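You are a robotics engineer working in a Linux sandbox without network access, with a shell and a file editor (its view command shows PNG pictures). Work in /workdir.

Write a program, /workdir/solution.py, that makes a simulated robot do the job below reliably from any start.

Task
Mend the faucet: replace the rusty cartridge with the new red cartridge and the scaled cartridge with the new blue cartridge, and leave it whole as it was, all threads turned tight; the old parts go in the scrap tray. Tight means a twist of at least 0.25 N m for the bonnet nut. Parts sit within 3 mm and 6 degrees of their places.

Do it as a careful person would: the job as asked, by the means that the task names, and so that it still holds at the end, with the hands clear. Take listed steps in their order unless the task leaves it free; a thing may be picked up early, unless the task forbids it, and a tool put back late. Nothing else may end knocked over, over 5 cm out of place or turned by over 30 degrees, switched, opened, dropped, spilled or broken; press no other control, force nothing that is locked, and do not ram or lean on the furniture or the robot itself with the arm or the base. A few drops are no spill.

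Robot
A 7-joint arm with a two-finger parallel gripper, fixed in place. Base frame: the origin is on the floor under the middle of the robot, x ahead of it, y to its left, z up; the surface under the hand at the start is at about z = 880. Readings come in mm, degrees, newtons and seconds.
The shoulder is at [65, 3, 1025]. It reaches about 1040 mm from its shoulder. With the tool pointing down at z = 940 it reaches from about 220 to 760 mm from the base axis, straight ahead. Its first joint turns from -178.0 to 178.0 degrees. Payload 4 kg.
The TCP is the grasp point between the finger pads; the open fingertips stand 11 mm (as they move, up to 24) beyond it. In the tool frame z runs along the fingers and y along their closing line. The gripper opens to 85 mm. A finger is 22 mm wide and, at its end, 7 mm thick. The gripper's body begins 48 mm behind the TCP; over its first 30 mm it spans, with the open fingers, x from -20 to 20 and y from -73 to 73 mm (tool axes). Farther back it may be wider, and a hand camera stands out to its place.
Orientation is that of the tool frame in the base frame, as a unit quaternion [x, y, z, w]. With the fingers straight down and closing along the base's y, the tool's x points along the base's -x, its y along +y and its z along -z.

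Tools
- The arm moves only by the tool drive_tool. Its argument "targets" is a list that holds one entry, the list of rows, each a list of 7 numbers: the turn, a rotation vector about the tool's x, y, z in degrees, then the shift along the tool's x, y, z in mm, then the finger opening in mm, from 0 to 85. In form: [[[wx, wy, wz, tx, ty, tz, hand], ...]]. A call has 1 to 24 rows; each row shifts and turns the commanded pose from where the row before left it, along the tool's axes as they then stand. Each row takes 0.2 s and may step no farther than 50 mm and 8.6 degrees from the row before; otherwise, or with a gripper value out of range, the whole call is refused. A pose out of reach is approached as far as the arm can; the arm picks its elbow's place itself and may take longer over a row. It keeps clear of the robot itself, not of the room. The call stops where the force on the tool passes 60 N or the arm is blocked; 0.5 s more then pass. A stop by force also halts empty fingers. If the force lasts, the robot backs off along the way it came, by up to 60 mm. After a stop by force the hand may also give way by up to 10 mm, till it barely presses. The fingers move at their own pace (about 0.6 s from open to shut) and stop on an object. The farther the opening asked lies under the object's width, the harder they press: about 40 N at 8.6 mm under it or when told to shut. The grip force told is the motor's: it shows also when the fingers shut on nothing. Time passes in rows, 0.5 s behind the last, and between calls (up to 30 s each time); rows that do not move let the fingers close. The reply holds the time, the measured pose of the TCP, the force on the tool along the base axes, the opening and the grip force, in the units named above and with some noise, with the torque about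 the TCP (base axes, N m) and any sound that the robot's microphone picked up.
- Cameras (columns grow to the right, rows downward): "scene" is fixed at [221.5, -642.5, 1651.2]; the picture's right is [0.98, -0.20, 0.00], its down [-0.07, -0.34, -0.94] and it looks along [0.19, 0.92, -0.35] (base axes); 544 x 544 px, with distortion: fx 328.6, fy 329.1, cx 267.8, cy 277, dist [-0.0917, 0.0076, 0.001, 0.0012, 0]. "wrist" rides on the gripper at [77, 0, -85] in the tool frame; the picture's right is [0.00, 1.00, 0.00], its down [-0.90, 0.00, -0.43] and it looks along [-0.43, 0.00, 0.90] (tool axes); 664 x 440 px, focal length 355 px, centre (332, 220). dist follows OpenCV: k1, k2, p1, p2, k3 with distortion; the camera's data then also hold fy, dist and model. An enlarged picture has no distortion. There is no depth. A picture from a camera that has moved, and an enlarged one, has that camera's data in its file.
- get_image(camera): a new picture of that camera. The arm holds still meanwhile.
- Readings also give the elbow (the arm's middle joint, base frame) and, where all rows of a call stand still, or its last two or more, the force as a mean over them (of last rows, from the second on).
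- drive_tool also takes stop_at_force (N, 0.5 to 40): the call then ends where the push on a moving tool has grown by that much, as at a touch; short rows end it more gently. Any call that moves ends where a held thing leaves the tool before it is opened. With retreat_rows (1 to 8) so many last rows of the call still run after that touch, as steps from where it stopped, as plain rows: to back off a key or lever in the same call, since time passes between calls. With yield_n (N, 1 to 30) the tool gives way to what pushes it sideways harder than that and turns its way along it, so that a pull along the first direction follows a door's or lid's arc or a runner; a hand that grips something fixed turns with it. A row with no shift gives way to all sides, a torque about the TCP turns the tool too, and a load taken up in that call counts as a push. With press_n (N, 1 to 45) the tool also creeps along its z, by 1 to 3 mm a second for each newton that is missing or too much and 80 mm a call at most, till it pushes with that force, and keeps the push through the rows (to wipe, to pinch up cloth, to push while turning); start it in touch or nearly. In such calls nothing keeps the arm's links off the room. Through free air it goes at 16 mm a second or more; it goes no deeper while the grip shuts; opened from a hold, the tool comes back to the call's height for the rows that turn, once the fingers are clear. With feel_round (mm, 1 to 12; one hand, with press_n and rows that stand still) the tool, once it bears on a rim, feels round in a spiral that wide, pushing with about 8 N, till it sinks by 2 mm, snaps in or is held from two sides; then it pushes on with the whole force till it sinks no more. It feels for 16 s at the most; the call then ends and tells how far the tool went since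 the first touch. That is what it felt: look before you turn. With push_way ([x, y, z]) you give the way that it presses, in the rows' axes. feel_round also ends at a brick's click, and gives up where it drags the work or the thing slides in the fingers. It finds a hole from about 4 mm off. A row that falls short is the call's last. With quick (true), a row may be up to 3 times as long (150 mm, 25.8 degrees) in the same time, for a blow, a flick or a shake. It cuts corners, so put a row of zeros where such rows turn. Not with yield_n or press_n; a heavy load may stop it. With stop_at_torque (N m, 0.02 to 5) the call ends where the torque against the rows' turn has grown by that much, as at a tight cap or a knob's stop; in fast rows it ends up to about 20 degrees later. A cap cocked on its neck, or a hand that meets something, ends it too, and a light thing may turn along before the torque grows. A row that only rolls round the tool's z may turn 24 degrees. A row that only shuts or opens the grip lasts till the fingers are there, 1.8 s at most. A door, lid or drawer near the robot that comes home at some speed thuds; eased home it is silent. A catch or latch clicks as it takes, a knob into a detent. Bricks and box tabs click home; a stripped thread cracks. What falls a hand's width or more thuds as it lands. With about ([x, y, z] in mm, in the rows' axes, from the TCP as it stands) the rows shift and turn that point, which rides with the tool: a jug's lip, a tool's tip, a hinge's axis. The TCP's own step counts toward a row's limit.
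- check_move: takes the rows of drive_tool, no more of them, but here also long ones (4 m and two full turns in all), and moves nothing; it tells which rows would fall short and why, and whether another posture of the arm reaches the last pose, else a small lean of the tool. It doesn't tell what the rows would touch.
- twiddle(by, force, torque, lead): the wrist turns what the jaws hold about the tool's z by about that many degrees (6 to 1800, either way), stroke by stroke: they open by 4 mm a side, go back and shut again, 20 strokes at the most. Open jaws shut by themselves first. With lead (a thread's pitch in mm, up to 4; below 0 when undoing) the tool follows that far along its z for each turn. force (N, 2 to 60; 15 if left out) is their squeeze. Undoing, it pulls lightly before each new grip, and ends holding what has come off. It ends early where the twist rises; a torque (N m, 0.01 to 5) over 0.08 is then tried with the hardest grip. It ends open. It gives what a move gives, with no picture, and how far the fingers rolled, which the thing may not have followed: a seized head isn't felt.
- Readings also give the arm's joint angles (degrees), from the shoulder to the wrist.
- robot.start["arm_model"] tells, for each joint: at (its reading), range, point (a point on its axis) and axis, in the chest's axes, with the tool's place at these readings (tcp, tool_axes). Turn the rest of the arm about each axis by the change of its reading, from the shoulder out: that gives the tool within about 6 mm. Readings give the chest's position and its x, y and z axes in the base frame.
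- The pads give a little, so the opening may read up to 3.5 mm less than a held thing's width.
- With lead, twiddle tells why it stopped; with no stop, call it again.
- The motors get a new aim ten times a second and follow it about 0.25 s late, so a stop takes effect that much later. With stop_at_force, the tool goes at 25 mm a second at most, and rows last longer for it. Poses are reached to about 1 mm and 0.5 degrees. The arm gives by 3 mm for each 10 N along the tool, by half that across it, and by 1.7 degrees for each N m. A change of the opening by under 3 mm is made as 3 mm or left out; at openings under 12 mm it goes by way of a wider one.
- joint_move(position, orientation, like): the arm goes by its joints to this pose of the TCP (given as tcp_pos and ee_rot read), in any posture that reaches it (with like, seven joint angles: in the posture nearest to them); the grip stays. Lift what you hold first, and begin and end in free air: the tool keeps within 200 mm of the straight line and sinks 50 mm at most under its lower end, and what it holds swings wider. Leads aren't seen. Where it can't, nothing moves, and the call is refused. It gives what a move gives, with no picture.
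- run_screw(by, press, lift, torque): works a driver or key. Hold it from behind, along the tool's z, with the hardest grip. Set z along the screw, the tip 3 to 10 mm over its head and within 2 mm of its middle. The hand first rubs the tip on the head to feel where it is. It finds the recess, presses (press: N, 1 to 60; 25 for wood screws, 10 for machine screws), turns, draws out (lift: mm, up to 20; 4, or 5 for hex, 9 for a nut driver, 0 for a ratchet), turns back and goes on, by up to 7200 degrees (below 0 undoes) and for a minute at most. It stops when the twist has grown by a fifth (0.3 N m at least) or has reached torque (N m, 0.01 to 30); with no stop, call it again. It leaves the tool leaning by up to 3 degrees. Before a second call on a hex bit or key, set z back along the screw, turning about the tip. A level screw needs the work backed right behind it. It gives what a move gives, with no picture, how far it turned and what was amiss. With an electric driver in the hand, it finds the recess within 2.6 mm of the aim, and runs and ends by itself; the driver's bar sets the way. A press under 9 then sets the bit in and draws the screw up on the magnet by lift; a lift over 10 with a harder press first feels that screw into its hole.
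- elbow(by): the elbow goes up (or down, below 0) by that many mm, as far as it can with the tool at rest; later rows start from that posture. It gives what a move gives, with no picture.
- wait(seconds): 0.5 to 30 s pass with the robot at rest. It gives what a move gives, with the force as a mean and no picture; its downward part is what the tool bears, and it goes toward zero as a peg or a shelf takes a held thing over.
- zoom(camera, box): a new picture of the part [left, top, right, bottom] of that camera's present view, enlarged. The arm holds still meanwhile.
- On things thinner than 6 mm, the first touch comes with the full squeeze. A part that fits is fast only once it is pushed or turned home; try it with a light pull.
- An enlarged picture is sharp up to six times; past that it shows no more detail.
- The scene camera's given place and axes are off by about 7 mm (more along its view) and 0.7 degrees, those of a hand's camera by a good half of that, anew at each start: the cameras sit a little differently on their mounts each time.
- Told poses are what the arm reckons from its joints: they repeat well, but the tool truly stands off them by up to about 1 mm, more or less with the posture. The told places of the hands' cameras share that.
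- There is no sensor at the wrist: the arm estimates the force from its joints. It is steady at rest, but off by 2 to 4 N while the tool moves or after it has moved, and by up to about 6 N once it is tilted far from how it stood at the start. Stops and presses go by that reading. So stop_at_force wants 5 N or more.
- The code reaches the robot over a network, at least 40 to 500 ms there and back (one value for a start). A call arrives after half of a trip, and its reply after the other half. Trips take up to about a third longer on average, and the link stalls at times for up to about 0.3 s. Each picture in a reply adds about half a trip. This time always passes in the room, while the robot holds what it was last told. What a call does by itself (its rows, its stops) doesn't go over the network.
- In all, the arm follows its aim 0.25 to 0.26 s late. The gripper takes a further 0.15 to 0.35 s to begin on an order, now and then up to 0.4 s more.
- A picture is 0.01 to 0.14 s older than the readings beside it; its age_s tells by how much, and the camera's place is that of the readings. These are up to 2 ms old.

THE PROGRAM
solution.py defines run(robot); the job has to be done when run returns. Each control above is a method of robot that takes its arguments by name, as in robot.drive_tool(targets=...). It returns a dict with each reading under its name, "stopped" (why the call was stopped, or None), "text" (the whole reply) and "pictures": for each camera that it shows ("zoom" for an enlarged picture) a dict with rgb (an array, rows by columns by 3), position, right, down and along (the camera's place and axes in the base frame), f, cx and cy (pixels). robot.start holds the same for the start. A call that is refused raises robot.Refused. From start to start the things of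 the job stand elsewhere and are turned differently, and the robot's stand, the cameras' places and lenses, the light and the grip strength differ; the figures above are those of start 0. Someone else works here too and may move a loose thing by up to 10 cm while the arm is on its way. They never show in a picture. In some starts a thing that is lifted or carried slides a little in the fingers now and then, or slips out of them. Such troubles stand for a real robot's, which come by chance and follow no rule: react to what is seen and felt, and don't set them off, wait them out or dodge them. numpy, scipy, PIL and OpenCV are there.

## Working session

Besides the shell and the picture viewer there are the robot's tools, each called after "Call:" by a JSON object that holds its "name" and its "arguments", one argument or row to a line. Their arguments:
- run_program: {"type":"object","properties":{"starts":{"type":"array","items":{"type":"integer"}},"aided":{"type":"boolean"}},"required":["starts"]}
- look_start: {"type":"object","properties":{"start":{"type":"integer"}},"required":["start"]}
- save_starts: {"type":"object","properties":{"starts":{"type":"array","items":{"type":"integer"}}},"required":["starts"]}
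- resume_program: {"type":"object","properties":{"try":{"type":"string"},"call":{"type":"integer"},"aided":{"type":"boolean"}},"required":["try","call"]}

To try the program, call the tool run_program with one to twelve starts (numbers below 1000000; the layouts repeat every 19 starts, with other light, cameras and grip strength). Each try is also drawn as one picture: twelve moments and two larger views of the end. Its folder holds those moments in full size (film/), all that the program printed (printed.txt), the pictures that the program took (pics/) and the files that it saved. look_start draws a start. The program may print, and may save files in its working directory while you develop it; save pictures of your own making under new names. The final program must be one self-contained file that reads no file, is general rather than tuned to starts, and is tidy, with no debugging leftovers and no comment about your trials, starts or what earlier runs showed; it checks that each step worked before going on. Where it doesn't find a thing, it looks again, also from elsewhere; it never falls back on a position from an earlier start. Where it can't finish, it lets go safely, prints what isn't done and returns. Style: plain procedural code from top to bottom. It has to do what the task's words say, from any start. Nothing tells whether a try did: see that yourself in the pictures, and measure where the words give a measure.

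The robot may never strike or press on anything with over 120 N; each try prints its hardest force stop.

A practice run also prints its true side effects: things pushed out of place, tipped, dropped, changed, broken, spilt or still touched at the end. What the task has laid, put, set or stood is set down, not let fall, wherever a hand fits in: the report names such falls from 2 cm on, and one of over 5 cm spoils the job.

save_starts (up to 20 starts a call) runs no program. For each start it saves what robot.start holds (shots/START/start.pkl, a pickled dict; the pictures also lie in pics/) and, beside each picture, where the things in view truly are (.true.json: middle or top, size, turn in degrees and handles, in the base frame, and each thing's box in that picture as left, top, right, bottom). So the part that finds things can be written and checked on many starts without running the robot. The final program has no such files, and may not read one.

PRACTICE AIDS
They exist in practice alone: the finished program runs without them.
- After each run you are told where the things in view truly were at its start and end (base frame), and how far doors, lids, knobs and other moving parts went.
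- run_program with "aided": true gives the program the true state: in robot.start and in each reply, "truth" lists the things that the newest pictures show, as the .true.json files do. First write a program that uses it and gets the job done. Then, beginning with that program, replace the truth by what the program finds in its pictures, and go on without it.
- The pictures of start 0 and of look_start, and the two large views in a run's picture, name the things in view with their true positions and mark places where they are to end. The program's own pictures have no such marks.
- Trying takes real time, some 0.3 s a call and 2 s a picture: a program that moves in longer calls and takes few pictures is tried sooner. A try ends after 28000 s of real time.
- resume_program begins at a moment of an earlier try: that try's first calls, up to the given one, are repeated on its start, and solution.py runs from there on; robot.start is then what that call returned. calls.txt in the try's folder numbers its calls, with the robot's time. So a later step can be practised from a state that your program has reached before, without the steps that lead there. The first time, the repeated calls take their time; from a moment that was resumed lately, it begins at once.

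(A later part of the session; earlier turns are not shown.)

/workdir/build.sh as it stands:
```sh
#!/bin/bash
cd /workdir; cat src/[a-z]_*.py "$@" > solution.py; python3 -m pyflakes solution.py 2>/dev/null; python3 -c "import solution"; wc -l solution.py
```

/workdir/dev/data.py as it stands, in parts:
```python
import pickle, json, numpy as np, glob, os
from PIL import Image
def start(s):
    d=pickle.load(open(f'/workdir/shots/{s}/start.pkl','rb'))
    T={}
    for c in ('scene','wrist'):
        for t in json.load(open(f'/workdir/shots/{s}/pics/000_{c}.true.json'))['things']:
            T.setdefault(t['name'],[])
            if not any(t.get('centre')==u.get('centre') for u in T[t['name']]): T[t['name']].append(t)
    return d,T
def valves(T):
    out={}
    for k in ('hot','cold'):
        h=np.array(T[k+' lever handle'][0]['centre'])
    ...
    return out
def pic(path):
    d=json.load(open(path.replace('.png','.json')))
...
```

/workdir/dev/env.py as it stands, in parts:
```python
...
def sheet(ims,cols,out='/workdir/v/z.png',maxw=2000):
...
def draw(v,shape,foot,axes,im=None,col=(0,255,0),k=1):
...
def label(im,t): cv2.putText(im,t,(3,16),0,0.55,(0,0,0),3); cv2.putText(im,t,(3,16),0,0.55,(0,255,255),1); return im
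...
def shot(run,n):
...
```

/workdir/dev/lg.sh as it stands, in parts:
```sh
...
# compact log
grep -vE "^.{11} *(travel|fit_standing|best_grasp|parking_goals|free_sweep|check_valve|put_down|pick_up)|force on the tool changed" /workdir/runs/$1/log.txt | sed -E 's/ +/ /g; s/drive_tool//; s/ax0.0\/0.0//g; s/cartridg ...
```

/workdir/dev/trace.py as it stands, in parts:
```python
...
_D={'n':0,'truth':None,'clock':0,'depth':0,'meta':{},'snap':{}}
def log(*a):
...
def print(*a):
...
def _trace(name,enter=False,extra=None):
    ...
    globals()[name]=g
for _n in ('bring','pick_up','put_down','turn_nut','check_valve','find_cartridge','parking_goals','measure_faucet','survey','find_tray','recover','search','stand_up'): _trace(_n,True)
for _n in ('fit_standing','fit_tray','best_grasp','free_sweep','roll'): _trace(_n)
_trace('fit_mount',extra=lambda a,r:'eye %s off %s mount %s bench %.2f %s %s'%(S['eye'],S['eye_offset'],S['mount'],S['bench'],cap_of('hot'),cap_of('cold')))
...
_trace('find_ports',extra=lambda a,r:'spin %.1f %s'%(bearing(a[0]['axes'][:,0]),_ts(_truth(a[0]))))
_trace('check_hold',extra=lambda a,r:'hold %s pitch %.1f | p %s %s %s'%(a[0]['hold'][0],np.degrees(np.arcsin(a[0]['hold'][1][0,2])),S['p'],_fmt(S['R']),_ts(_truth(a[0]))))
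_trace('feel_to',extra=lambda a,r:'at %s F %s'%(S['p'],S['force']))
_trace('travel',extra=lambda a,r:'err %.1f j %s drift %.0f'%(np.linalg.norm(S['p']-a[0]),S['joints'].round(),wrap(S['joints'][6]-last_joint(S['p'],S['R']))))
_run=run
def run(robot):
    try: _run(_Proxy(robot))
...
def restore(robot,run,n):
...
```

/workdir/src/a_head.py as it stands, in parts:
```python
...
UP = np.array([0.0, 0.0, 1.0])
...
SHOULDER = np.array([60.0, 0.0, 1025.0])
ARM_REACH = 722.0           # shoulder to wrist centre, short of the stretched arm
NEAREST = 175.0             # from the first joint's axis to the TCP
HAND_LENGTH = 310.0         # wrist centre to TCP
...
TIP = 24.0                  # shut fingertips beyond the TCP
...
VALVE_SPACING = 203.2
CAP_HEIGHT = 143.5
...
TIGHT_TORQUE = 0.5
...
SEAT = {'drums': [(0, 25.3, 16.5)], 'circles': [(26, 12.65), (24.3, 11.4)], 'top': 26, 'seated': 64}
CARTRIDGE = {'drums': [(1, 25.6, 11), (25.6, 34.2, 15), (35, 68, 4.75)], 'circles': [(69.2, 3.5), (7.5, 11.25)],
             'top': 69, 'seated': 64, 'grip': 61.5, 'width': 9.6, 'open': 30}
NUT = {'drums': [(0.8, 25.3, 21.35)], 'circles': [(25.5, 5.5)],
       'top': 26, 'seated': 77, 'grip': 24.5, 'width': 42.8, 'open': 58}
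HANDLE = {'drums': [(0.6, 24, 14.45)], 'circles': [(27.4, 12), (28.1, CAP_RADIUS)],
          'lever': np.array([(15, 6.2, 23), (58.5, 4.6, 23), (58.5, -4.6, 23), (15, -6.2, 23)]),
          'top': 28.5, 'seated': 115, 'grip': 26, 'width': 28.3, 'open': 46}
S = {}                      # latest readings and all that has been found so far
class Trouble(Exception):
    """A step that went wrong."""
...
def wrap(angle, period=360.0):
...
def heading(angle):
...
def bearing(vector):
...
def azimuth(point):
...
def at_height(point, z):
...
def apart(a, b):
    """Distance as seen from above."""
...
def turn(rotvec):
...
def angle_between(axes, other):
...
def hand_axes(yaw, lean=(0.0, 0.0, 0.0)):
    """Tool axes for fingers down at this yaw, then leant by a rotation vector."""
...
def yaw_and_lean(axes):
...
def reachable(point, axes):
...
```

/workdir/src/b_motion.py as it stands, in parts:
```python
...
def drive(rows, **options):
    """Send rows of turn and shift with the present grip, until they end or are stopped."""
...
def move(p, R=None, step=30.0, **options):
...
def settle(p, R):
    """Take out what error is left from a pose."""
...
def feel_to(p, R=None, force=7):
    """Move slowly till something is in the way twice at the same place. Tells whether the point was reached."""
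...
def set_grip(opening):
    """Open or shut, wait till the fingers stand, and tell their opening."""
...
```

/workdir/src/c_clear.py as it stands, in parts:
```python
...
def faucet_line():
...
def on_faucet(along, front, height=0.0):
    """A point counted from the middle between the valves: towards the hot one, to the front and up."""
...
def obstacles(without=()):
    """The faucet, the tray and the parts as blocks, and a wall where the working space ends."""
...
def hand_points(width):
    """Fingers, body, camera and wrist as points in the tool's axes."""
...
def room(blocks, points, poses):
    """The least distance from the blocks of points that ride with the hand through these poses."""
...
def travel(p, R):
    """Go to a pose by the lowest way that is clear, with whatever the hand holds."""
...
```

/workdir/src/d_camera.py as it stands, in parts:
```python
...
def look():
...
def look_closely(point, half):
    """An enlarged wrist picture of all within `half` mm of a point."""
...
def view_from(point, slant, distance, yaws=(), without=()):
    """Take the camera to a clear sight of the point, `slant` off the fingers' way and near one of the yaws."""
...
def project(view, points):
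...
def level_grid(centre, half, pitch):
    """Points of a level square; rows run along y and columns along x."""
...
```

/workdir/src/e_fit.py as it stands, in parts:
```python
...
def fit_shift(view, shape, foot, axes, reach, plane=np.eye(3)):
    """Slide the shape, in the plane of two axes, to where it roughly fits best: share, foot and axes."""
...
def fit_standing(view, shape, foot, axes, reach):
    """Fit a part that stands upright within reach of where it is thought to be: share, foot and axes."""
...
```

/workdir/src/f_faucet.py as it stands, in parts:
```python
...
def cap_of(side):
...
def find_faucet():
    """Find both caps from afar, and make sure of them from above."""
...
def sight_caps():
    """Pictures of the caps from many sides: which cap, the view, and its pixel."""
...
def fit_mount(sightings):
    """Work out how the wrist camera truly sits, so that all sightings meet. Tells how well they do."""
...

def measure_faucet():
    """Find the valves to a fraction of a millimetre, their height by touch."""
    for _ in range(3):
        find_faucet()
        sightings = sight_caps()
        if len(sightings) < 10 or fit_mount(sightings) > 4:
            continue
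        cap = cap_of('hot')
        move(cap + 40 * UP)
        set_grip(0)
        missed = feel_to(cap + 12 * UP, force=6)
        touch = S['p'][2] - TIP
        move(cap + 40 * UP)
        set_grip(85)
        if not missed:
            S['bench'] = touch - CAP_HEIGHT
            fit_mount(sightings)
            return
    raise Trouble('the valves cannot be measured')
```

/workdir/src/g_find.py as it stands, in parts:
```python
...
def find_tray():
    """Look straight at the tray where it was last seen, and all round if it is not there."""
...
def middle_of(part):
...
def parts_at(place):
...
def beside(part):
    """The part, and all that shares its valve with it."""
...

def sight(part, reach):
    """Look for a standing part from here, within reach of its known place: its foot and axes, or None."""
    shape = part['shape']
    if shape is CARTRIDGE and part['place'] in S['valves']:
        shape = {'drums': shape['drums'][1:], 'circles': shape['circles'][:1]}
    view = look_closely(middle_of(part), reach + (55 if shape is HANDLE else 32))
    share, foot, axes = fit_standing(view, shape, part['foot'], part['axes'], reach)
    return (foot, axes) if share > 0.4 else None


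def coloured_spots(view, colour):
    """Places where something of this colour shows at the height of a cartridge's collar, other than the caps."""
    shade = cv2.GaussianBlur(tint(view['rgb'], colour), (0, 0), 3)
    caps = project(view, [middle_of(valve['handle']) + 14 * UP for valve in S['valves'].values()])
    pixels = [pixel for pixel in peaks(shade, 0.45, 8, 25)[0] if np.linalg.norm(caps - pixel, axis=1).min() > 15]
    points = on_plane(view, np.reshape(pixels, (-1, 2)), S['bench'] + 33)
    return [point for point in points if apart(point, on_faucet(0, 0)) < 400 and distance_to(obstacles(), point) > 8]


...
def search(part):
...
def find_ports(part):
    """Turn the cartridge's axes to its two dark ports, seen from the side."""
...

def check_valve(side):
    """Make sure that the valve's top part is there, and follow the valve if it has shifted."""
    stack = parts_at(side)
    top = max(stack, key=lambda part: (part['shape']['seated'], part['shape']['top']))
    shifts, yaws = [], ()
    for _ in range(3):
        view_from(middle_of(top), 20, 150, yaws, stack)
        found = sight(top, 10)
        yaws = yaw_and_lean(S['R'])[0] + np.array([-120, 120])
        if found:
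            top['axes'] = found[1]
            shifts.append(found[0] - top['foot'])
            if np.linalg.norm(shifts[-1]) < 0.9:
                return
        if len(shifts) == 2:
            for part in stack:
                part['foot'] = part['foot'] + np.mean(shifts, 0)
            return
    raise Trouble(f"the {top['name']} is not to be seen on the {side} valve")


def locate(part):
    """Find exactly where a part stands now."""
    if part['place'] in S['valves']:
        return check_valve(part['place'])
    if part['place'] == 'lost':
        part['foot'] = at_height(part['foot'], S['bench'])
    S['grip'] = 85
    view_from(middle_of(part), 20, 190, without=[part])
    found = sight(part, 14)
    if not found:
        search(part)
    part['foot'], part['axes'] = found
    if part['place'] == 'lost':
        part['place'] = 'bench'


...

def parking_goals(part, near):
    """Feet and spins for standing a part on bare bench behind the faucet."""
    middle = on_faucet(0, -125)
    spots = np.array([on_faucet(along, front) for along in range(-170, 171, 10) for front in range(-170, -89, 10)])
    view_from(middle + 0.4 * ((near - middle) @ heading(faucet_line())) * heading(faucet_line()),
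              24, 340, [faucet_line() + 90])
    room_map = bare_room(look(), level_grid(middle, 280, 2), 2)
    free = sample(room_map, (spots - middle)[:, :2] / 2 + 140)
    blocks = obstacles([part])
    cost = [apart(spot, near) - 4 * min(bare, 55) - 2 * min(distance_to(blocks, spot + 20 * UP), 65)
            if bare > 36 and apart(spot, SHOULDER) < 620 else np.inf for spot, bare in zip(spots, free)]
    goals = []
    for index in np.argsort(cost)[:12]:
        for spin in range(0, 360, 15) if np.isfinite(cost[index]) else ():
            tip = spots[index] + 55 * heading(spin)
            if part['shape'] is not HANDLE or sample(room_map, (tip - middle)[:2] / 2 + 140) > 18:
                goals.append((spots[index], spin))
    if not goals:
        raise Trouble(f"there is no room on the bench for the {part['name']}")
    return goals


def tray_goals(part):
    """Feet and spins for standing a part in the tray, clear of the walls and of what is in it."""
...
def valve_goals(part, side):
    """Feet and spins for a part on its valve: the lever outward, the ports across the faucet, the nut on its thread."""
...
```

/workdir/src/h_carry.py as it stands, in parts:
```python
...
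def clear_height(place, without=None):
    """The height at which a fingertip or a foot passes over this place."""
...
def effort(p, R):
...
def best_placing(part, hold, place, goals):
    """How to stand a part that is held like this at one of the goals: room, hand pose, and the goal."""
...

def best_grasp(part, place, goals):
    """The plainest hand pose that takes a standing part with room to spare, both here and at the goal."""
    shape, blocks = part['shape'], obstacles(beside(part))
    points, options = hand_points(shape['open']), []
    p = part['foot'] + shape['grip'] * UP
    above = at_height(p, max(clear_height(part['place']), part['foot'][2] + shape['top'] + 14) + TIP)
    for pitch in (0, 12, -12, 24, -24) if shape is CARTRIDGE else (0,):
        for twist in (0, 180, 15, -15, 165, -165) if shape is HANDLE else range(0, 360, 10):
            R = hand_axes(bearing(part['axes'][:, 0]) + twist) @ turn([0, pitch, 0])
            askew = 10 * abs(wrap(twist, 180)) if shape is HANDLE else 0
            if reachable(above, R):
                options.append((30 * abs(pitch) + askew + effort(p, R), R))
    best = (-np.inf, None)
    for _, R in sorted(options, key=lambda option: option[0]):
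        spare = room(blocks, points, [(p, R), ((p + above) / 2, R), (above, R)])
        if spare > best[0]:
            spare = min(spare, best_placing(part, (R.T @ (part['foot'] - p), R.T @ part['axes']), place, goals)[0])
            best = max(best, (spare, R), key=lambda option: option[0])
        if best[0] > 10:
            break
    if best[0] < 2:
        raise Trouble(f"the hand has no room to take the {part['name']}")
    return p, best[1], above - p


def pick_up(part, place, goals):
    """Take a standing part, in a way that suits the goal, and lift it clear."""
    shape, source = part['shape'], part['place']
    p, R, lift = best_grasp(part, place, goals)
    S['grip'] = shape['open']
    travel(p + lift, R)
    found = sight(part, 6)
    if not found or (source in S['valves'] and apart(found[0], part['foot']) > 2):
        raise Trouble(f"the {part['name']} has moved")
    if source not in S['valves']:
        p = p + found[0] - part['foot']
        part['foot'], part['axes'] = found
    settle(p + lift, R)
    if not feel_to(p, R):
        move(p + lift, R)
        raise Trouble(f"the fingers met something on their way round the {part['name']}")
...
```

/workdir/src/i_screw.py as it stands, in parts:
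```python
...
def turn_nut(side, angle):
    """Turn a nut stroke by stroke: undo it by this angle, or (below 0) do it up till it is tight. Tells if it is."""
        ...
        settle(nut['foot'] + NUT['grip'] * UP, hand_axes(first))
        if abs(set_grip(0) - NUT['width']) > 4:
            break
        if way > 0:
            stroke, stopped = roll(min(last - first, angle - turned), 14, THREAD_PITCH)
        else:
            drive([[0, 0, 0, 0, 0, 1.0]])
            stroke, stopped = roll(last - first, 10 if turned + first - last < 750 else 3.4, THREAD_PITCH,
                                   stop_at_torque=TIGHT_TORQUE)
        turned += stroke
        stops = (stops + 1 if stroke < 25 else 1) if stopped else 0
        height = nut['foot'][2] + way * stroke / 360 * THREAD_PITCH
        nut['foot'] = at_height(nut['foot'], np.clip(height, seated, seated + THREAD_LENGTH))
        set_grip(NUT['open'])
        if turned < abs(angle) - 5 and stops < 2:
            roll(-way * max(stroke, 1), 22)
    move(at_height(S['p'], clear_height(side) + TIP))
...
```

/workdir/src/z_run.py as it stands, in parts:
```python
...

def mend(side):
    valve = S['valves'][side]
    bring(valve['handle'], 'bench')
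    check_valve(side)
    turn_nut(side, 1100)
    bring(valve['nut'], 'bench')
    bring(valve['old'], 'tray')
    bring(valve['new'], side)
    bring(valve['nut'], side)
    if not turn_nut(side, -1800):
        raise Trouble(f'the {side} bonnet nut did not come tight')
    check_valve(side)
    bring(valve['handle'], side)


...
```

```bash
cd /workdir; for s in 1 3 4 5 6 7 8 9; do grep -E "fit_mount" runs/023_start$s/log.txt | tail -1| sed -E 's/ +/ /g; s/eye.*off/off/' | cut -c1-190; done; grep -B6 -m2 "fit_mount" runs/023_start5/log.txt | tail -6| cut -c1-220; grep -E "feel_to" runs/023_start5/log.txt | grep False | sed -E 's/ +/ /g' | cut -c1-170; for s in 1 3 5 8; do grep -E "turn_nut|roll.*True" runs/023_start$s/log.txt | sed -E 's/ +/ /g' | cut -c1-100; done
```

```text
 43 67 fit_mount [14] -> 0.56 off [0.28 0.49 0. ] mount [ 0.49 -0.37 -0.03 -5.84 2.06 3.07] bench 879.70 [ 175.27 -531.63 1023.2 ] [ 175.31 -328.4 1023.2 ] 
 45 84 fit_mount [16] -> 1.00 off [-0.35 0.4 0. ] mount [ 0.55 -0.16 0.19 0.97 -6.36 2.18] bench 880.10 [ 581.37 25.32 1023.6 ] [ 378.03 25.46 1023.6 ] 
 43 59 fit_mount [14] -> 0.60 off [-0.41 0.31 0. ] mount [ 0.1 0.45 -0.19 0.59 5.19 -2.15] bench 880.00 [ 535.27 -287.32 1023.5 ] [ 391.49 -143.71 1023.5 ] 
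 45 69 fit_mount [15] -> 0.96 off [-0.54 0.14 0. ] mount [-0.08 0.19 0.25 1.76 -8.62 -0.71] bench 878.00 [ 582.8 225.22 1021.5 ] [ 379.31 225.9 1021.5 ] 
 45 73 fit_mount [15] -> 0.72 off [0.54 0.44 0. ] mount [ 0.11 -0.3 0.03 -5.36 0.62 1.68] bench 880.00 [ 535.52 -215.57 1023.5 ] [ 391.41 -71.69 1023.5 ] 
 49 90 fit_mount [15] -> 0.56 off [-0.63 0.62 0. ] mount [-0.1 0.08 0.14 -0.9 1.98 -1.55] bench 880.10 [ 531.22 275.43 1023.6 ] [ 327.81 275.26 1023.6 ] 
 45 71 fit_mount [14] -> 0.53 off [0.52 0.43 0. ] mount [ 0.04 0.19 -0.13 2.8 1.69 -3.02] bench 879.90 [ 582. 125.09 1023.4 ] [ 378.73 125.04 1023.4 ] 
 45 62 fit_mount [15] -> 0.60 off [ 0.72 -0.33 0. ] mount [-0.11 -0.29 -0.17 -4.04 0.79 3.8 ] bench 880.40 [ 374.5 -531.94 1023.9 ] [ 374.66 -328.63 1023.9 ] 
  36    59    travel [ 586.04  234.21 1055.5 ] ax-96.0/0.0 -> None err 1.0 j [  32.   39.   19.   50.  -12.   93. -113.] drift 7 
  37    59    fit_mount [15] -> 0.96 eye [ 76.86   0.04 -84.89] off [-0.54  0.14  0.  ] mount [-0.08  0.2   0.25  1.76 -7.76 -2.49] bench 880.00 [ 582.79  225.23 1023.5 ] [ 379.31  225.9  1023.5 ] 
  41    65    > drive_tool {'stop_at_force': 6} stop: stopped in row 7: the force on the tool changed by as much as was aske [] [ 582.5  224.5 1045.6] F [0.8 2.2 0.7] Tz 0.04 w 0.0 
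  42    66    > drive_tool {'stop_at_force': 6} stop: stopped in row 3: the force on the tool changed by as much as was aske [] [ 582.5  224.3 1045.5] F [0.9 1.9 0.2] Tz 0.03 w 0.0 
  42    66    feel_to [ 582.79  225.23 1035.5 ] -> False at [ 582.5  224.3 1045.5] F [0.9 1.9 0.2] 
  45    69    fit_mount [15] -> 0.96 eye [ 76.86   0.04 -84.89] off [-0.54  0.14  0.  ] mount [-0.08  0.19  0.25  1.76 -8.62 -0.71] bench 878.00 [ 582.8   225.22 1021.5 ] [ 379.31  225.9  1021.5 ] 
 42 66 feel_to [ 582.79 225.23 1035.5 ] -> False at [ 582.5 224.3 1045.5] F [0.9 1.9 0.2] 
 111 147 feel_to [580.75 105.29 899.5 ] ax-59.8/0.2 -> False at [581. 105. 904.3] F [ 0.8 1.7 -0.3] 
 197 276 feel_to [500.58 105.44 898.4 ] ax-59.9/0.2 -> False at [501.3 105.1 904.2] F [ 0.6 1.6 -1.5] 
 258 343 feel_to [582.52 224.81 998.4 ] ax1.6/12.1 -> False at [ 583.2 224.3 1003.7] F [0.2 0.9 0.2] 
 290 381 feel_to [582.8 225.17 980.2 ] ax-35.1/0.2 -> False at [582.3 224.6 984.2] F [ 1.8 0.6 -1. ] 
 391 550 feel_to [ 582.97 225.18 1014.7 ] ax0.1/0.1 -> False at [ 582.4 224.8 1021.2] F [-1.4 -0.6 -1.4] 
 429 598 feel_to [380.61 105.92 899.7 ] ax45.0/0.3 -> False at [381.1 105.8 904.3] F [-0.1 0.5 -1.5] 
 545 752 feel_to [460.33 105.94 897.2 ] ax-50.3/0.2 -> False at [460.2 106.3 902.3] F [ 1. 1.4 -1.5] 
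 606 826 feel_to [379.28 225.98 999. ] ax92.0/0.2 -> False at [ 379.1 225.7 1003.4] F [ 0.8 0.9 -1. ] 
 637 860 feel_to [379.25 225.94 979. ] ax94.9/0.2 -> False at [379.7 226.7 991.4] F [ 0.4 0.6 -1.2] 
 754 1039 feel_to [ 379.7 225.86 1014.1 ] ax-0.1/0.2 -> False at [ 379.4 225.3 1020.5] F [ 0. 1. -1.4] 
 121 176 turn_nut hot 1100
 156 254 turn_nut -> False 
 287 444 turn_nut hot -1800
 337 570 roll -275.00 3.40 1.50 -> (262.41 True) 
 347 590 roll -275.00 3.40 1.50 -> (33.98 True) 
 356 602 roll -275.00 3.40 1.50 -> (1.90 True) 
 359 606 turn_nut -> True 
 427 703 turn_nut cold 1100
 512 844 turn_nut -> False 
 643 1032 turn_nut cold -1800
 736 1206 roll -125.00 3.40 1.50 -> (90.72 True) 
 743 1216 roll -125.00 3.40 1.50 -> (0.98 True) 
 746 1220 turn_nut -> True 
 109 185 turn_nut hot 1100
 143 266 turn_nut -> False 
 275 469 turn_nut hot -1800
 319 583 roll -285.00 3.40 1.50 -> (232.17 True) 
 329 600 roll -285.00 3.40 1.50 -> (5.86 True) 
 332 605 turn_nut -> True 
 398 707 turn_nut cold 1100
 480 855 turn_nut -> False 
 601 1046 turn_nut cold -1800
 682 1213 roll -125.00 3.40 1.50 -> (108.67 True) 
 690 1225 roll -125.00 3.40 1.50 -> (1.62 True) 
 693 1230 turn_nut -> True 
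 119 154 turn_nut hot 1100
 163 235 turn_nut -> False 
 296 386 turn_nut hot -1800
 349 504 roll -260.00 3.40 1.50 -> (46.15 True) 
 359 515 roll -260.00 3.40 1.50 -> (7.69 True) 
 362 518 turn_nut -> True 
 441 610 turn_nut cold 1100
 515 716 turn_nut -> False 
 644 870 turn_nut cold -1800
 717 996 roll -140.00 3.40 1.50 -> (109.15 True) 
 725 1006 roll -140.00 3.40 1.50 -> (6.53 True) 
 728 1009 turn_nut -> True 
 97 139 turn_nut hot 1100
 138 224 turn_nut -> False 
 262 384 turn_nut hot -1800
 317 506 roll -270.00 3.40 1.50 -> (11.33 True) 
 327 518 roll -270.00 3.40 1.50 -> (9.64 True) 
 330 521 turn_nut -> True 
 395 606 turn_nut cold 1100
 469 720 turn_nut -> False 
 594 878 turn_nut cold -1800
 683 1038 roll -125.00 3.40 1.50 -> (88.04 True) 
 693 1050 roll -125.00 3.40 1.50 -> (4.38 True) 
 696 1054 turn_nut -> True 
```

```bash
cd /workdir; sed -n '36,46p' runs/023_start5/calls.txt; cat > dev/x5.py <<'E'
def _run(robot):
    restore(robot,'023_start5',38); cap=cap_of('hot')
    def say(t,r): _b.print(t,r['tcp_pos'],r['force'],r['grip_width'],r['grasp_force'],(r['stopped'] or '')[:30])
    for k in range(2):
        set_grip(0); say('shut',_D['last'])
        feel_to(cap+12*UP,force=6); say('touch',_D['last']); move(cap+30*UP)
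        say('slow',move(cap+12*UP,step=1.2,stop_at_force=5)); move(cap+27*UP)
        for f in (5,10,20,45,10,5):
            say('press%d'%f,drive([[0]*6]*10,press_n=f))
        move(cap+30*UP); feel_to(cap+12*UP,force=6); say('touch',_D['last'])
        move(cap+40*UP); set_grip(40)
E
./build.sh dev/trace.py dev/x5.py
```

```text
36 59.1 s drive_tool
37 59.2 s get_image
38 60.1 s drive_tool
39 61.9 s drive_tool
40 62.8 s drive_tool
41 64.8 s drive_tool
42 65.9 s drive_tool
43 66.7 s drive_tool
44 68.2 s drive_tool
45 69.2 s drive_tool
46 73.5 s drive_tool
1357 solution.py
```

Call:
{"name": "resume_program", "arguments": {
  "try": "023_start5",
  "call": 38
}}

```text
start 5: the program ran to its end; ended at 123 s after 38 calls; force stops 0; side effects: none; picture: runs/027_start5/film.png
truly, at the start (base frame, mm): red cartridge middle [657.0, 308.0, 915.0], turned -166.0 degrees; blue cartridge middle [263.0, 155.0, 915.0], turned 108.0 degrees; bonnet nut middle [582.0, 225.0, 970.0], turned -180.0 degrees; hot lever handle middle [603.0, 225.0, 1009.0], turned -180.0 degrees; bonnet nut middle [378.0, 225.0, 970.0], turned -180.0 degrees; cold lever handle middle [357.0, 225.0, 1009.0], turned -180.0 degrees; scaled cartridge middle [378.0, 225.0, 979.0], turned -180.0 degrees; faucet scrap top [725.0, 156.0, 884.0], turned -179.0 degrees; copper pipe piece middle [427.0, -50.0, 887.0], turned 94.0 degrees; copper pipe piece middle [358.0, -70.0, 887.0], turned 83.0 degrees; faucet stand middle [480.0, 240.0, 985.0], turned -180.0 degrees; tool battery middle [595.0, -75.0, 910.0], turned -17.0 degrees; tool battery middle [720.0, -100.0, 910.0], turned 9.0 degrees; scrap tray middle [725.0, 156.0, 895.0], turned -179.0 degrees
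truly, at the end (base frame, mm): red cartridge middle [657.0, 308.0, 915.0], turned -166.0 degrees; blue cartridge middle [263.0, 155.0, 915.0], turned 108.0 degrees; bonnet nut middle [582.0, 225.0, 970.0], turned -180.0 degrees; hot lever handle middle [603.0, 225.0, 1009.0], turned -180.0 degrees; bonnet nut middle [378.0, 225.0, 970.0], turned -180.0 degrees; cold lever handle middle [357.0, 225.0, 1009.0], turned -180.0 degrees; faucet scrap top [725.0, 156.0, 884.0], turned -179.0 degrees; faucet stand middle [480.0, 240.0, 985.0], turned -180.0 degrees; scrap tray middle [725.0, 156.0, 895.0], turned -179.0 degrees; drain drawer middle [604.0, 226.0, 761.0], slid to 0.0 (shut 0.0, open 344.0); tool battery middle [595.0, -75.0, 910.0], turned -17.0 degrees; copper pipe piece middle [427.0, -50.0, 887.0], turned 94.0 degrees; tool battery middle [720.0, -100.0, 910.0], turned 9.0 degrees; copper pipe piece middle [358.0, -70.0, 887.0], turned 83.0 degrees; thread tape spool middle [897.0, 11.0, 888.0], turned 63.0 degrees; tape drawer middle [604.0, 226.0, 636.0], slid to 0.0 (shut 0.0, open 344.0)
truly, parts that move: drain drawer slides from 0 (shut) to 344 (open) mm: 0 at the start, 0 to 0 on the way, 0 at the end; tape drawer slides from 0 (shut) to 344 (open) mm: 0 at the start, 0 to 0 on the way, 0 at the end
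shut [582.5, 224.8, 1062.9] [1.5, 1.8, -0.3] 0.0 31.0 
touch [582.7, 224.5, 1045.2] [0.7, 1.8, 0.4] 0.0 30.0 stopped in row 3: the force on
slow [582.5, 225.3, 1045.6] [0.3, 1.9, -0.6] 0.0 29.5 stopped in row 11: the force o
press5 [583.2, 225.8, 1045.6] [-0.5, 0.9, 5.6] 0.0 30.0 
press10 [583.2, 225.7, 1045.6] [-0.8, 0.7, 9.5] 0.0 30.0 
press20 [583.0, 225.7, 1045.5] [-1.5, 0.6, 19.0] 0.0 29.8 
press45 [582.7, 225.6, 1045.3] [-6.3, -0.7, 45.1] 0.0 29.9 
press10 [583.2, 225.7, 1045.6] [-1.0, 1.6, 9.6] 0.0 29.8 
press5 [583.3, 225.7, 1045.7] [-0.1, 1.7, 4.3] 0.0 29.9 
touch [582.6, 225.0, 1045.5] [0.3, 2.5, 0.1] 0.0 29.8 stopped in row 3: the force on
shut [582.9, 225.3, 1063.1] [1.4, 0.5, -0.8] 0.0 31.8 
touch [582.5, 225.2, 1045.7] [1.7, 1.8, 0.2] 0.0 30.4 stopped in row 3: the force on
slow [582.8, 225.9, 1045.7] [0.4, 1.0, -0.4] 0.0 29.9 stopped in row 10: the force o
press5 [582.9, 224.6, 1045.5] [-0.2, 0.6, 5.9] 0.0 30.4 
press10 [582.9, 224.6, 1045.5] [-0.5, 0.5, 10.2] 0.0 30.8 
press20 [582.7, 224.5, 1045.4] [-1.7, 0.2, 21.0] 0.0 30.0 
press45 [582.4, 224.5, 1045.2] [-6.2, -2.6, 44.2] 0.0 29.3 
press10 [582.9, 224.6, 1045.5] [0.1, 1.0, 9.6] 0.0 30.2 
press5 [583.0, 224.6, 1045.6] [0.5, 0.9, 4.3] 0.0 29.8 
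touch [582.8, 225.5, 1045.6] [0.3, 0.9, 0.2] 0.0 29.9 stopped in row 3: the force on
```

```bash
cd /workdir; cp -r src old/src_023; python3 - <<'E'
def sub(p,a,b,new):
    s=open(p).read(); i=s.index(a); j=s.index(b,i) if b else len(s)
    open(p,'w').write(s[:i]+new+s[j:])
def rep(p,a,b):
    s=open(p).read(); assert a in s,(p,a); open(p,'w').write(s.replace(a,b))

sub('src/f_faucet.py','def measure_faucet',None,'''def touch_cap(side):
    """Set the shut fingertips on a handle's cap. Tells whether they met it."""
    cap = cap_of(side)
    S['grip'] = 0
    travel(cap + (TIP + 14) * UP, hand_axes(azimuth(cap)))
    set_grip(0)
    return not feel_to(cap + (TIP - 12) * UP, force=6)


def measure_faucet():
    """Find the valves to a fraction of a millimetre, their height by touch."""
    for _ in range(3):
        find_faucet()
        sightings = sight_caps()
        if len(sightings) < 10 or fit_mount(sightings) > 4:
            continue
        S['touches'] = {}
        for side in S['valves']:
            if touch_cap(side):
                S['touches'][side] = S['p'][2]
            move(cap_of(side) + (TIP + 20) * UP)
        set_grip(85)
        if len(S['touches']) == 2:
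            S['bench'] = np.mean(list(S['touches'].values())) - TIP - CAP_HEIGHT
            fit_mount(sightings)
            return
    raise Trouble('the valves cannot be measured')


''')

sub('src/g_find.py','def sight','def coloured_spots','''def top_of(side):
    return max(parts_at(side), key=lambda part: (part['shape']['seated'], part['shape']['top']))


def bare_shape(part):
    """What shows of the part's shape: a valve hides a cartridge's body."""
    shape = part['shape']
    if shape is CARTRIDGE and part['place'] in S['valves']:
        return {'drums': shape['drums'][1:], 'circles': shape['circles'][:1]}
    return shape


def sight(part, reach):
    """Look for a standing part from here, within reach of its known place: its foot and axes, or None."""
    view = look_closely(middle_of(part), reach + (55 if part['shape'] is HANDLE else 32))
    share, foot, axes = fit_standing(view, bare_shape(part), part['foot'], part['axes'], reach)
    return (foot, axes) if share > 0.4 else None


def shift_valve(side, shift):
    for part in parts_at(side):
        part['foot'] = part['foot'] + shift


def follow_valve(side):
    """Look at the valve's top part, from two sides if it seems shifted. Tells by how much, or None if it is not seen."""
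    top, shifts, yaws = top_of(side), [], ()
    for _ in range(3):
        view_from(middle_of(top), 20, 150, yaws, parts_at(side))
        found = sight(top, 10)
        yaws = yaw_and_lean(S['R'])[0] + np.array([-120, 120])
        if found:
            top['axes'] = found[1]
            shifts.append(found[0] - top['foot'])
            if np.linalg.norm(shifts[-1]) < 0.9:
                return 0.0
        if len(shifts) == 2:
            shift_valve(side, np.mean(shifts, 0))
            return np.linalg.norm(np.mean(shifts, 0))
    return None


def refind_faucet():
    """Find the stand again after it was shifted: the two valves' top parts at their spacing."""
    fits = {side: [] for side in S['valves']}
    for side, found in fits.items():
        top = top_of(side)
        shape = {key: bare_shape(top)[key] for key in ('drums', 'circles')}
        for front in (-60, 60):
            view_from(middle_of(top) + front * heading(faucet_line() + 90), 15, 260, [faucet_line()], parts_at(side))
            view = look()
            for foot in level_grid(top['foot'], 120, 40).reshape(-1, 3):
                share, foot, _ = fit_shift(view, shape, foot, np.eye(3), 22)
                found.append((share, foot - top['foot']))
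    pairs = [(hot[0] * cold[0], hot[1], cold[1]) for hot in fits['hot'] for cold in fits['cold']
             if abs(apart(cap_of('hot') + hot[1], cap_of('cold') + cold[1]) - VALVE_SPACING) < 5]
    score, *shifts = max(pairs, key=lambda pair: pair[0], default=[0])
    if score > 0.2:
        for side, shift in zip(('hot', 'cold'), shifts):
            shift_valve(side, shift)


def check_valve(side):
    """Make sure that the valve's top part is there, and follow the faucet if it has shifted."""
    shift = follow_valve(side)
    if shift is None:
        refind_faucet()
    if shift is None or shift > 3:
        shifts = {each: follow_valve(each) for each in S['valves']}
        if shifts[side] is None:
            top = top_of(side)
            if top['shape'] is not SEAT:
                top['place'] = 'lost'
            raise Trouble(f"the {top['name']} is not to be seen on the faucet")


''')
sub('src/g_find.py',"def check_valve(side):\n    \"\"\"Make sure that the valve's top part is there, and follow the valve if","def locate",'')

sub('src/h_carry.py','def best_grasp',None,'''def best_grasp(part, place, goals):
    """The plainest hand pose that takes a standing part with room to spare, both here and at the goal."""
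    shape, blocks = part['shape'], obstacles(beside(part))
    points, options = hand_points(shape['open']), []
    above = at_height(part['foot'], max(clear_height(part['place']), part['foot'][2] + shape['top'] + 14) + TIP + 3)
    for pitch in (0, 12, -12, 24, -24, 36, -36):
        corner = (TIP - 1) * np.cos(np.radians(pitch)) + 11 * np.sin(np.radians(abs(pitch)))
        p = part['foot'] + max(shape['grip'], corner + 1.5) * UP
        for twist in (0, 180, 15, -15, 165, -165) if shape is HANDLE else range(0, 360, 10):
            R = hand_axes(bearing(part['axes'][:, 0]) + twist) @ turn([0, pitch, 0])
            cost = 30 * abs(pitch) + effort(p, R) + (20 * abs(wrap(twist, 180)) if shape is HANDLE else 0)
            if shape is HANDLE and part['place'] in S['valves']:
                cost += 12 * max(apart(p - HAND_LENGTH * R[:, 2], SHOULDER) - STRONG_REACH, 0)
            if reachable(above, R):
                options.append((cost, p, R))
    best = (-np.inf, None, None)
    for _, p, R in sorted(options, key=lambda option: option[0]):
        spare = room(blocks, points, [(p, R), ((p + above) / 2, R), (above, R)])
        if spare > best[0]:
            spare = min(spare, best_placing(part, (R.T @ (part['foot'] - p), R.T @ part['axes']), place, goals)[0])
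            best = max(best, (spare, p, R), key=lambda option: option[0])
        if best[0] > 10:
            break
    if best[0] < 2:
        raise Trouble(f"the hand has no room to take the {part['name']}")
    return best[1], best[2], above - best[1]


def draw_off(part):
    """Free the held part from its valve by a light pull, else by short brisk ones. Tells whether it came."""
    p, R = S['p'], S['R']
    if feel_to(p + 8 * UP, R, force=10):
        return True
    for step in () if part['shape'] is NUT else (6, 9, 17):
        move(p + 16 * UP, R, step)
        if S['p'][2] - p[2] > 12 and S['force'][2] > -12:
            return True
        move(p, R, step=4)
    return False


def pick_up(part, place, goals):
    """Take a standing part, in a way that suits the goal, and lift it clear."""
    shape, source = part['shape'], part['place']
    p, R, lift = best_grasp(part, place, goals)
    S['grip'] = shape['open']
    travel(p + lift, R)
    found = sight(part, 6)
    if not found or (source in S['valves'] and apart(found[0], part['foot']) > 2.5):
        raise Trouble(f"the {part['name']} has moved")
    if source not in S['valves']:
        p = p + found[0] - part['foot']
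        part['foot'], part['axes'] = found
    settle(p + lift, R)
    if not feel_to(p, R):
        move(p + lift, R)
        raise Trouble(f"the fingers met something on their way round the {part['name']}")
    settle(p, R)
    if abs(set_grip(0) - shape['width']) < 4:
        part['hold'] = ((part['foot'] - S['p']) @ S['R'] * [1, 0, 1], S['R'].T @ part['axes'])
        clear = S['p'] + (clear_height(source, part) - part['foot'][2]) * UP
        S['held'], part['place'] = part, 'hand'
        if source not in S['valves'] or draw_off(part):
            return move(clear, R, step=5)
        S['held'], part['place'] = None, source
    set_grip(shape['open'])
    move(p + lift, R)
    if shape is NUT and source in S['valves']:
        turn_nut(source, 360)
    raise Trouble(f"the {part['name']} did not come along")


def has_slid(part):
    """See whether the held part has slid between the fingers; if so, take note of how it sits now."""
    shape, (offset, axes) = part['shape'], part['hold']
    view = look_closely(S['p'] + S['R'] @ (offset + shape['top'] / 2 * axes[:, 2]), 72 if shape is HANDLE else 42)
    p, R = S['p'], S['R']
    foot, axes = p + R @ offset, R @ axes
    shifts, turns = R.T[[0, 2]], [R[:, 1], axes[:, 2]] if shape is HANDLE else [R[:, 1]]
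    near = fit_finely(view, shape, foot, axes, shifts, turns)
    pivots = [turn(pitch * R[:, 1]) for pitch in range(-24, 25, 6)]
    far = max((fit_shift(view, shape, p + Q @ (foot - p), Q @ axes, 14, R[:, [0, 2, 1]]) for Q in pivots),
              key=lambda fit: fit[0])
    far = fit_finely(view, shape, *far[1:], shifts, turns)
    share, new_foot, new_axes = far if far[0] > near[0] + 0.08 else near
    slid = share > 0.4 and (np.linalg.norm(new_foot - foot) > 3 or angle_between(axes, new_axes) > 3.5)
    if slid:
        part['hold'] = ((new_foot - p) @ R, R.T @ new_axes)
    return slid


def hover(part, place, goals):
    """Carry the held part to just over the best of the goals: the hand's pose for standing it there, and that goal."""
    spare, p, R, goal = best_placing(part, part['hold'], place, goals)
    if spare < 1:
        raise Trouble(f"the hand has no room to put the {part['name']} down")
    above = p + (clear_height(place) - goal[0][2]) * UP
    travel(above, R)
    settle(above, R)
    return p, R, goal


def put_down(part, place, goals):
    """Carry the held part to one of the goals, lower it by touch and let go."""
    shape, on_valve = part['shape'], place in S['valves']
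    p, R, goal = hover(part, place, goals)
    if has_slid(part):
        if on_valve:
            raise Trouble(f"the {part['name']} has slid in the fingers")
        p, R, goal = hover(part, place, sorted(goals, key=lambda other: apart(other[0], goal[0])))
    above, down = S['p'], [float(x) for x in -R[2]]
    feel_to(p - 5 * UP, R)
    if on_valve and S['p'][2] - p[2] > 4.5:
        drive([[0] * 6] * 2, press_n=12, feel_round=3, push_way=down)
    if S['p'][2] - p[2] > (4.5 if on_valve else 8):
        move(above, R, step=5)
        raise Trouble(f"the {part['name']} met something on its way down")
    if on_valve and shape is not NUT:
        drive([[0] * 6] * 10, press_n=15, push_way=down)
        move(S['p'] + 0.3 * UP * max(S['force'][2] - 3, 0))
    part.update(place=place, foot=goal[0], axes=turn(goal[1] * UP))
    S['held'] = None
    set_grip(shape['open'])
    move(at_height(S['p'], max(clear_height(place), goal[0][2] + shape['top'] + 14) + TIP + 3))


def goals_at(part, place):
    if place == 'bench':
        return parking_goals(part)
    if place == 'tray':
        find_tray()
        return tray_goals(part)
    check_valve(place)
    if part['shape'] is CARTRIDGE:
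        find_ports(part)
    return valve_goals(part, place)


def bring(part, place):
    """Take a part to the bench, the tray or a valve, and see that it is there."""
    set_there = False
    for _ in range(10):
        try:
            if not S['held']:
                locate(part)
                if part['place'] == place and (set_there or place not in S['valves']):
                    return
            detour = place in S['valves'] and part['place'] != 'bench'
            goal, set_there = 'bench' if detour else place, False
            goals = goals_at(part, goal)
            if not S['held']:
                pick_up(part, goal, goals)
            put_down(part, goal, goals)
            set_there = not detour
        except Trouble as trouble:
            print(f'Trying again: {trouble}.')
            if 'is lost' in str(trouble):
                break
    raise Trouble(f"the {part['name']} could not be brought to its place")


''')
rep('src/g_find.py','def parking_goals(part, near):','def parking_goals(part):')
rep('src/g_find.py',"    middle = on_faucet(0, -125)\n","    middle, near = on_faucet(0, -125), part['foot']\n")
rep('src/a_head.py',"NEAREST = 175.0 ","STRONG_REACH = 460.0        # out to here from the shoulder, the wrist can pull hard upward\nNEAREST = 175.0 ")
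rep('src/i_screw.py',"stop_at_torque=TIGHT_TORQUE)","stop_at_torque=TIGHT_TORQUE * (1 if turned < 1400 else 0.7))")
sub('src/z_run.py','def mend','def run','''def fit_nut(side):
    """Put the nut on and turn it tight; if it does not run true, take it off and begin anew."""
    nut = S['valves'][side]['nut']
    for _ in range(3):
        bring(nut, side)
        if turn_nut(side, -2000):
            return check_valve(side)
        print(f"Trying again: the {nut['name']} did not come tight.")
        turn_nut(side, 360)
    raise Trouble(f"the {nut['name']} does not come tight")


def press_cap(side):
    """Press a handle down with the fingertips. Tells whether it then sits as low as it did at first."""
    home = False
    for force in (25, 45, 45) if touch_cap(side) else ():
        drive([[0] * 6] * 10, press_n=force)
        home = S['p'][2] < S['touches'][side] + 0.7
        if home:
            break
    move(cap_of(side) + (TIP + 20) * UP, step=6)
    set_grip(85)
    return home


def fit_handle(side):
    """Put the handle on and press it home, with its lever as it was."""
    handle = S['valves'][side]['handle']
    for _ in range(3):
        bring(handle, side)
        home = press_cap(side)
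        check_valve(side)
        if home and abs(wrap(bearing(handle['axes'][:, 0]) - valve_goals(handle, side)[0][1])) < 4:
            return
        print(f"Trying again: the {handle['name']} does not sit as it should.")
    raise Trouble(f"the {handle['name']} does not go home")


def mend(side):
    valve = S['valves'][side]
    bring(valve['handle'], 'bench')
    check_valve(side)
    turn_nut(side, 1100)
    bring(valve['nut'], 'bench')
    bring(valve['old'], 'tray')
    bring(valve['new'], side)
    fit_nut(side)
    fit_handle(side)


''')
p='dev/trace.py'; s=open(p).read()
s=s.replace("_trace('check_hold',","_trace('has_slid',").replace("'survey','find_tray',","'survey','find_tray','refind_faucet','draw_off','press_cap',")
s=s.replace("('fit_standing','fit_tray',","('follow_valve','fit_standing','fit_tray',")
s=s.replace("_run=run\n","""_ff=fit_finely
def fit_finely(view,shape,foot,axes,shifts,turns=()):
    r=_ff(view,shape,foot,axes,shifts,turns)
    if S.get('held') and shape is S['held']['shape'] and len(turns): log('  inhand %.2f'%r[0],(r[1]-S['p'])@S['R']-S['held']['hold'][0],'%.1f'%angle_between(r[2],S['R']@S['held']['hold'][1]))
    return r
_run=run
""")
open(p,'w').write(s)
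E
./build.sh dev/trace.py; cat > dev/final.py <<'E'
import sys,glob,pickle,numpy as np
for run in sorted(glob.glob('/workdir/runs/'+sys.argv[1]),key=lambda r:int(r.split('start')[1])):
    M=pickle.load(open(run+'/meta.pkl','rb')); L={}; F={}
    for n,m in M.items():
        for t in m['truth'] or []:
            if 'centre' in t: L[t['name']]=t; F.setdefault(t['name'],t)
    w=lambda a:(a+90)%180-90
    st=L['faucet stand']
    print(run.split('/')[-1],'stand',np.array(st['centre'])-F['faucet stand']['centre'],' '.join('%s dyaw %+d z%d t%d|'%(k[:4],w(L[k]['yaw']-st['yaw']),L[k]['centre'][2],L[k]['tilt']) for k in ('red cartridge','blue cartridge','hot lever handle','cold lever handle') if k in L))
E
python3 dev/final.py '02[23]*'
```

```text
1464 solution.py
022_start0 stand [0. 0. 0.] red  dyaw +2 z979 t0| blue dyaw -84 z915 t0| hot  dyaw +1 z1010 t0| cold dyaw -60 z894 t0|
023_start1 stand [0. 0. 0.] red  dyaw +4 z979 t0| blue dyaw +4 z979 t0| hot  dyaw -10 z1011 t0| cold dyaw -1 z1009 t0|
022_start2 stand [0. 0. 0.] red  dyaw +2 z979 t0| blue dyaw +1 z979 t0| hot  dyaw -2 z1009 t0| cold dyaw -1 z1009 t0|
023_start3 stand [0. 0. 0.] red  dyaw -3 z979 t0| blue dyaw -5 z979 t0| hot  dyaw +0 z1009 t0| cold dyaw -1 z1010 t0|
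023_start4 stand [0. 0. 0.] red  dyaw +4 z979 t0| blue dyaw +3 z979 t0| hot  dyaw +0 z1009 t0| cold dyaw -1 z1009 t0|
023_start5 stand [0. 0. 0.] red  dyaw +1 z979 t0| blue dyaw +5 z979 t0| hot  dyaw +0 z1009 t0| cold dyaw +0 z1009 t0|
023_start6 stand [0. 0. 0.] red  dyaw +0 z979 t0| blue dyaw +1 z979 t0| hot  dyaw +0 z1009 t0| cold dyaw +0 z1010 t0|
023_start7 stand [0. 0. 0.] red  dyaw +2 z979 t0| blue dyaw +3 z979 t0| hot  dyaw +1 z1009 t0| cold dyaw +0 z1009 t0|
023_start8 stand [0. 0. 0.] red  dyaw -3 z979 t0| blue dyaw +1 z979 t0| hot  dyaw +1 z1009 t0| cold dyaw +0 z1009 t0|
023_start9 stand [-22.  14.   0.] red  dyaw -35 z915 t0| blue dyaw -63 z915 t0| hot  dyaw -8 z894 t0| cold dyaw +0 z1009 t0|
```

```bash
cd /workdir; cat > /tmp/a.py <<'E'
import sys,glob,pickle,numpy as np
w=lambda a:(a+90)%180-90
for run in sorted(glob.glob('/workdir/runs/'+sys.argv[1]),key=lambda r:int(r.split('start')[1])):
    M=pickle.load(open(run+'/meta.pkl','rb'))
    for k in ('red cartridge','blue cartridge'):
        out=[]; last=None
        for n,m in M.items():
            t=[t for t in m['truth'] or [] if t['name']==k]; q=[q for q in m['parts'] if q['name']==k]
            if not t or not q: continue
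            q=q[0]; ax=m['R']@q['hold'][1] if q['place']=='hand' else q['axes']
            if np.allclose(ax,np.eye(3)): continue
            e=round(w(t[0]['yaw']-np.degrees(np.arctan2(ax[1,0],ax[0,0]))-90),1)
            if (q['place'],round(e))!=last: out.append(f"{n}:{q['place']} {e}")
            last=(q['place'],round(e))
        print(run.split('/')[-1],k[:4],' | '.join(out))
E
python3 /tmp/a.py '02[23]*'
```

```text
022_start0 red  218:bench -1.0 | 233:hand -1.3 | 244:hot -0.0
022_start0 blue 540:bench 1.5
023_start1 red  233:bench 1.5 | 245:hand 2.0 | 257:hot 2.0
023_start1 blue 591:bench -2.0 | 603:hand -1.6 | 616:cold -1.3 | 619:cold 1.7
022_start2 red  206:bench 0.5 | 219:hand -0.2 | 232:hot -0.0
022_start2 blue 584:bench -1.5 | 594:hand -1.4 | 603:cold -0.3 | 714:cold -1.3
023_start3 red  217:bench -4.0 | 232:hand -4.2 | 245:hot -5.0
023_start3 blue 548:bench -5.5 | 560:hand -6.1 | 572:cold -7.0
023_start4 red  228:bench 2.0 | 243:hand 1.8 | 256:hot 2.0
023_start4 blue 571:bench 1.0 | 580:hand 0.8 | 589:cold 1.0
023_start5 red  241:bench 0.0 | 254:hand -0.8 | 265:hot -0.8
023_start5 blue 588:bench 2.0 | 596:bench 3.0 | 601:hand 2.1 | 613:cold 3.2
023_start6 red  238:bench -3.0 | 248:bench -2.0 | 253:hand -2.0 | 265:hot -2.0
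023_start6 blue 568:bench -1.0 | 583:hand -1.2 | 595:cold -1.0
023_start7 red  243:bench -1.0 | 256:hand -1.1 | 265:hot -0.0
023_start7 blue 554:bench 1.0 | 565:hand 1.3 | 577:cold 0.7
023_start8 red  209:bench -5.0 | 222:hand -5.0 | 231:hot -5.0
023_start8 blue 540:bench 0.0 | 553:hand 0.2 | 568:cold -1.0
023_start9 red  
023_start9 blue 
```

```bash
cd /workdir; cat > /tmp/a.py <<'E'
exec(open('/workdir/dev/env.py').read())
import re
def port_views(run):
    M=pickle.load(open(f'/workdir/runs/{run}/meta.pkl','rb')); out=[]
    L=open(f'/workdir/runs/{run}/log.txt').read().split('\n')
    for i,l in enumerate(L):
        if ' find_ports ' in l:
            n=int(l.split()[0]); name=re.search(r'(red|blue) cartridge',l).group(0)
            j=i-1
            while 'travel' in L[j]: j-=1
            n0=int(L[j].split()[0])
            out.append((name,[k for k in M if n0<k<=n]))
    return out
ims=[]
for run in ('023_start3','023_start8','023_start4'):
    for name,ns in port_views(run):
        for n in ns:
            v,m=shot(run,n); q=[q for q in m['parts'] if q['name']==name][0]; t=[t for t in m['truth'] if t['name']==name][0]
            im=v['rgb'].copy()
            for a in (t['yaw']+90,t['yaw']-90):
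                for d in (-23,23):
                    if abs(wrap(a+d-bearing(v['p']-q['foot'])))<80:
                        for h in (11.5,15.5):
                            u=project(v,q['foot']+11.1*heading(np.array(a+d))+h*UP); cv2.circle(im,tuple(int(x) for x in u),3,(0,255,0),-1)
            ims.append(label(np.ascontiguousarray(draw(v,CARTRIDGE,q['foot'],np.eye(3),im,(255,0,255))[:,130:530]),f'{run[4:]} {n} {wrap(t["yaw"]+90-bearing(v["p"]-q["foot"]),180):.0f}'))
sheet(ims,5)
E
python3 /tmp/a.py
```

```text
(no output)
```

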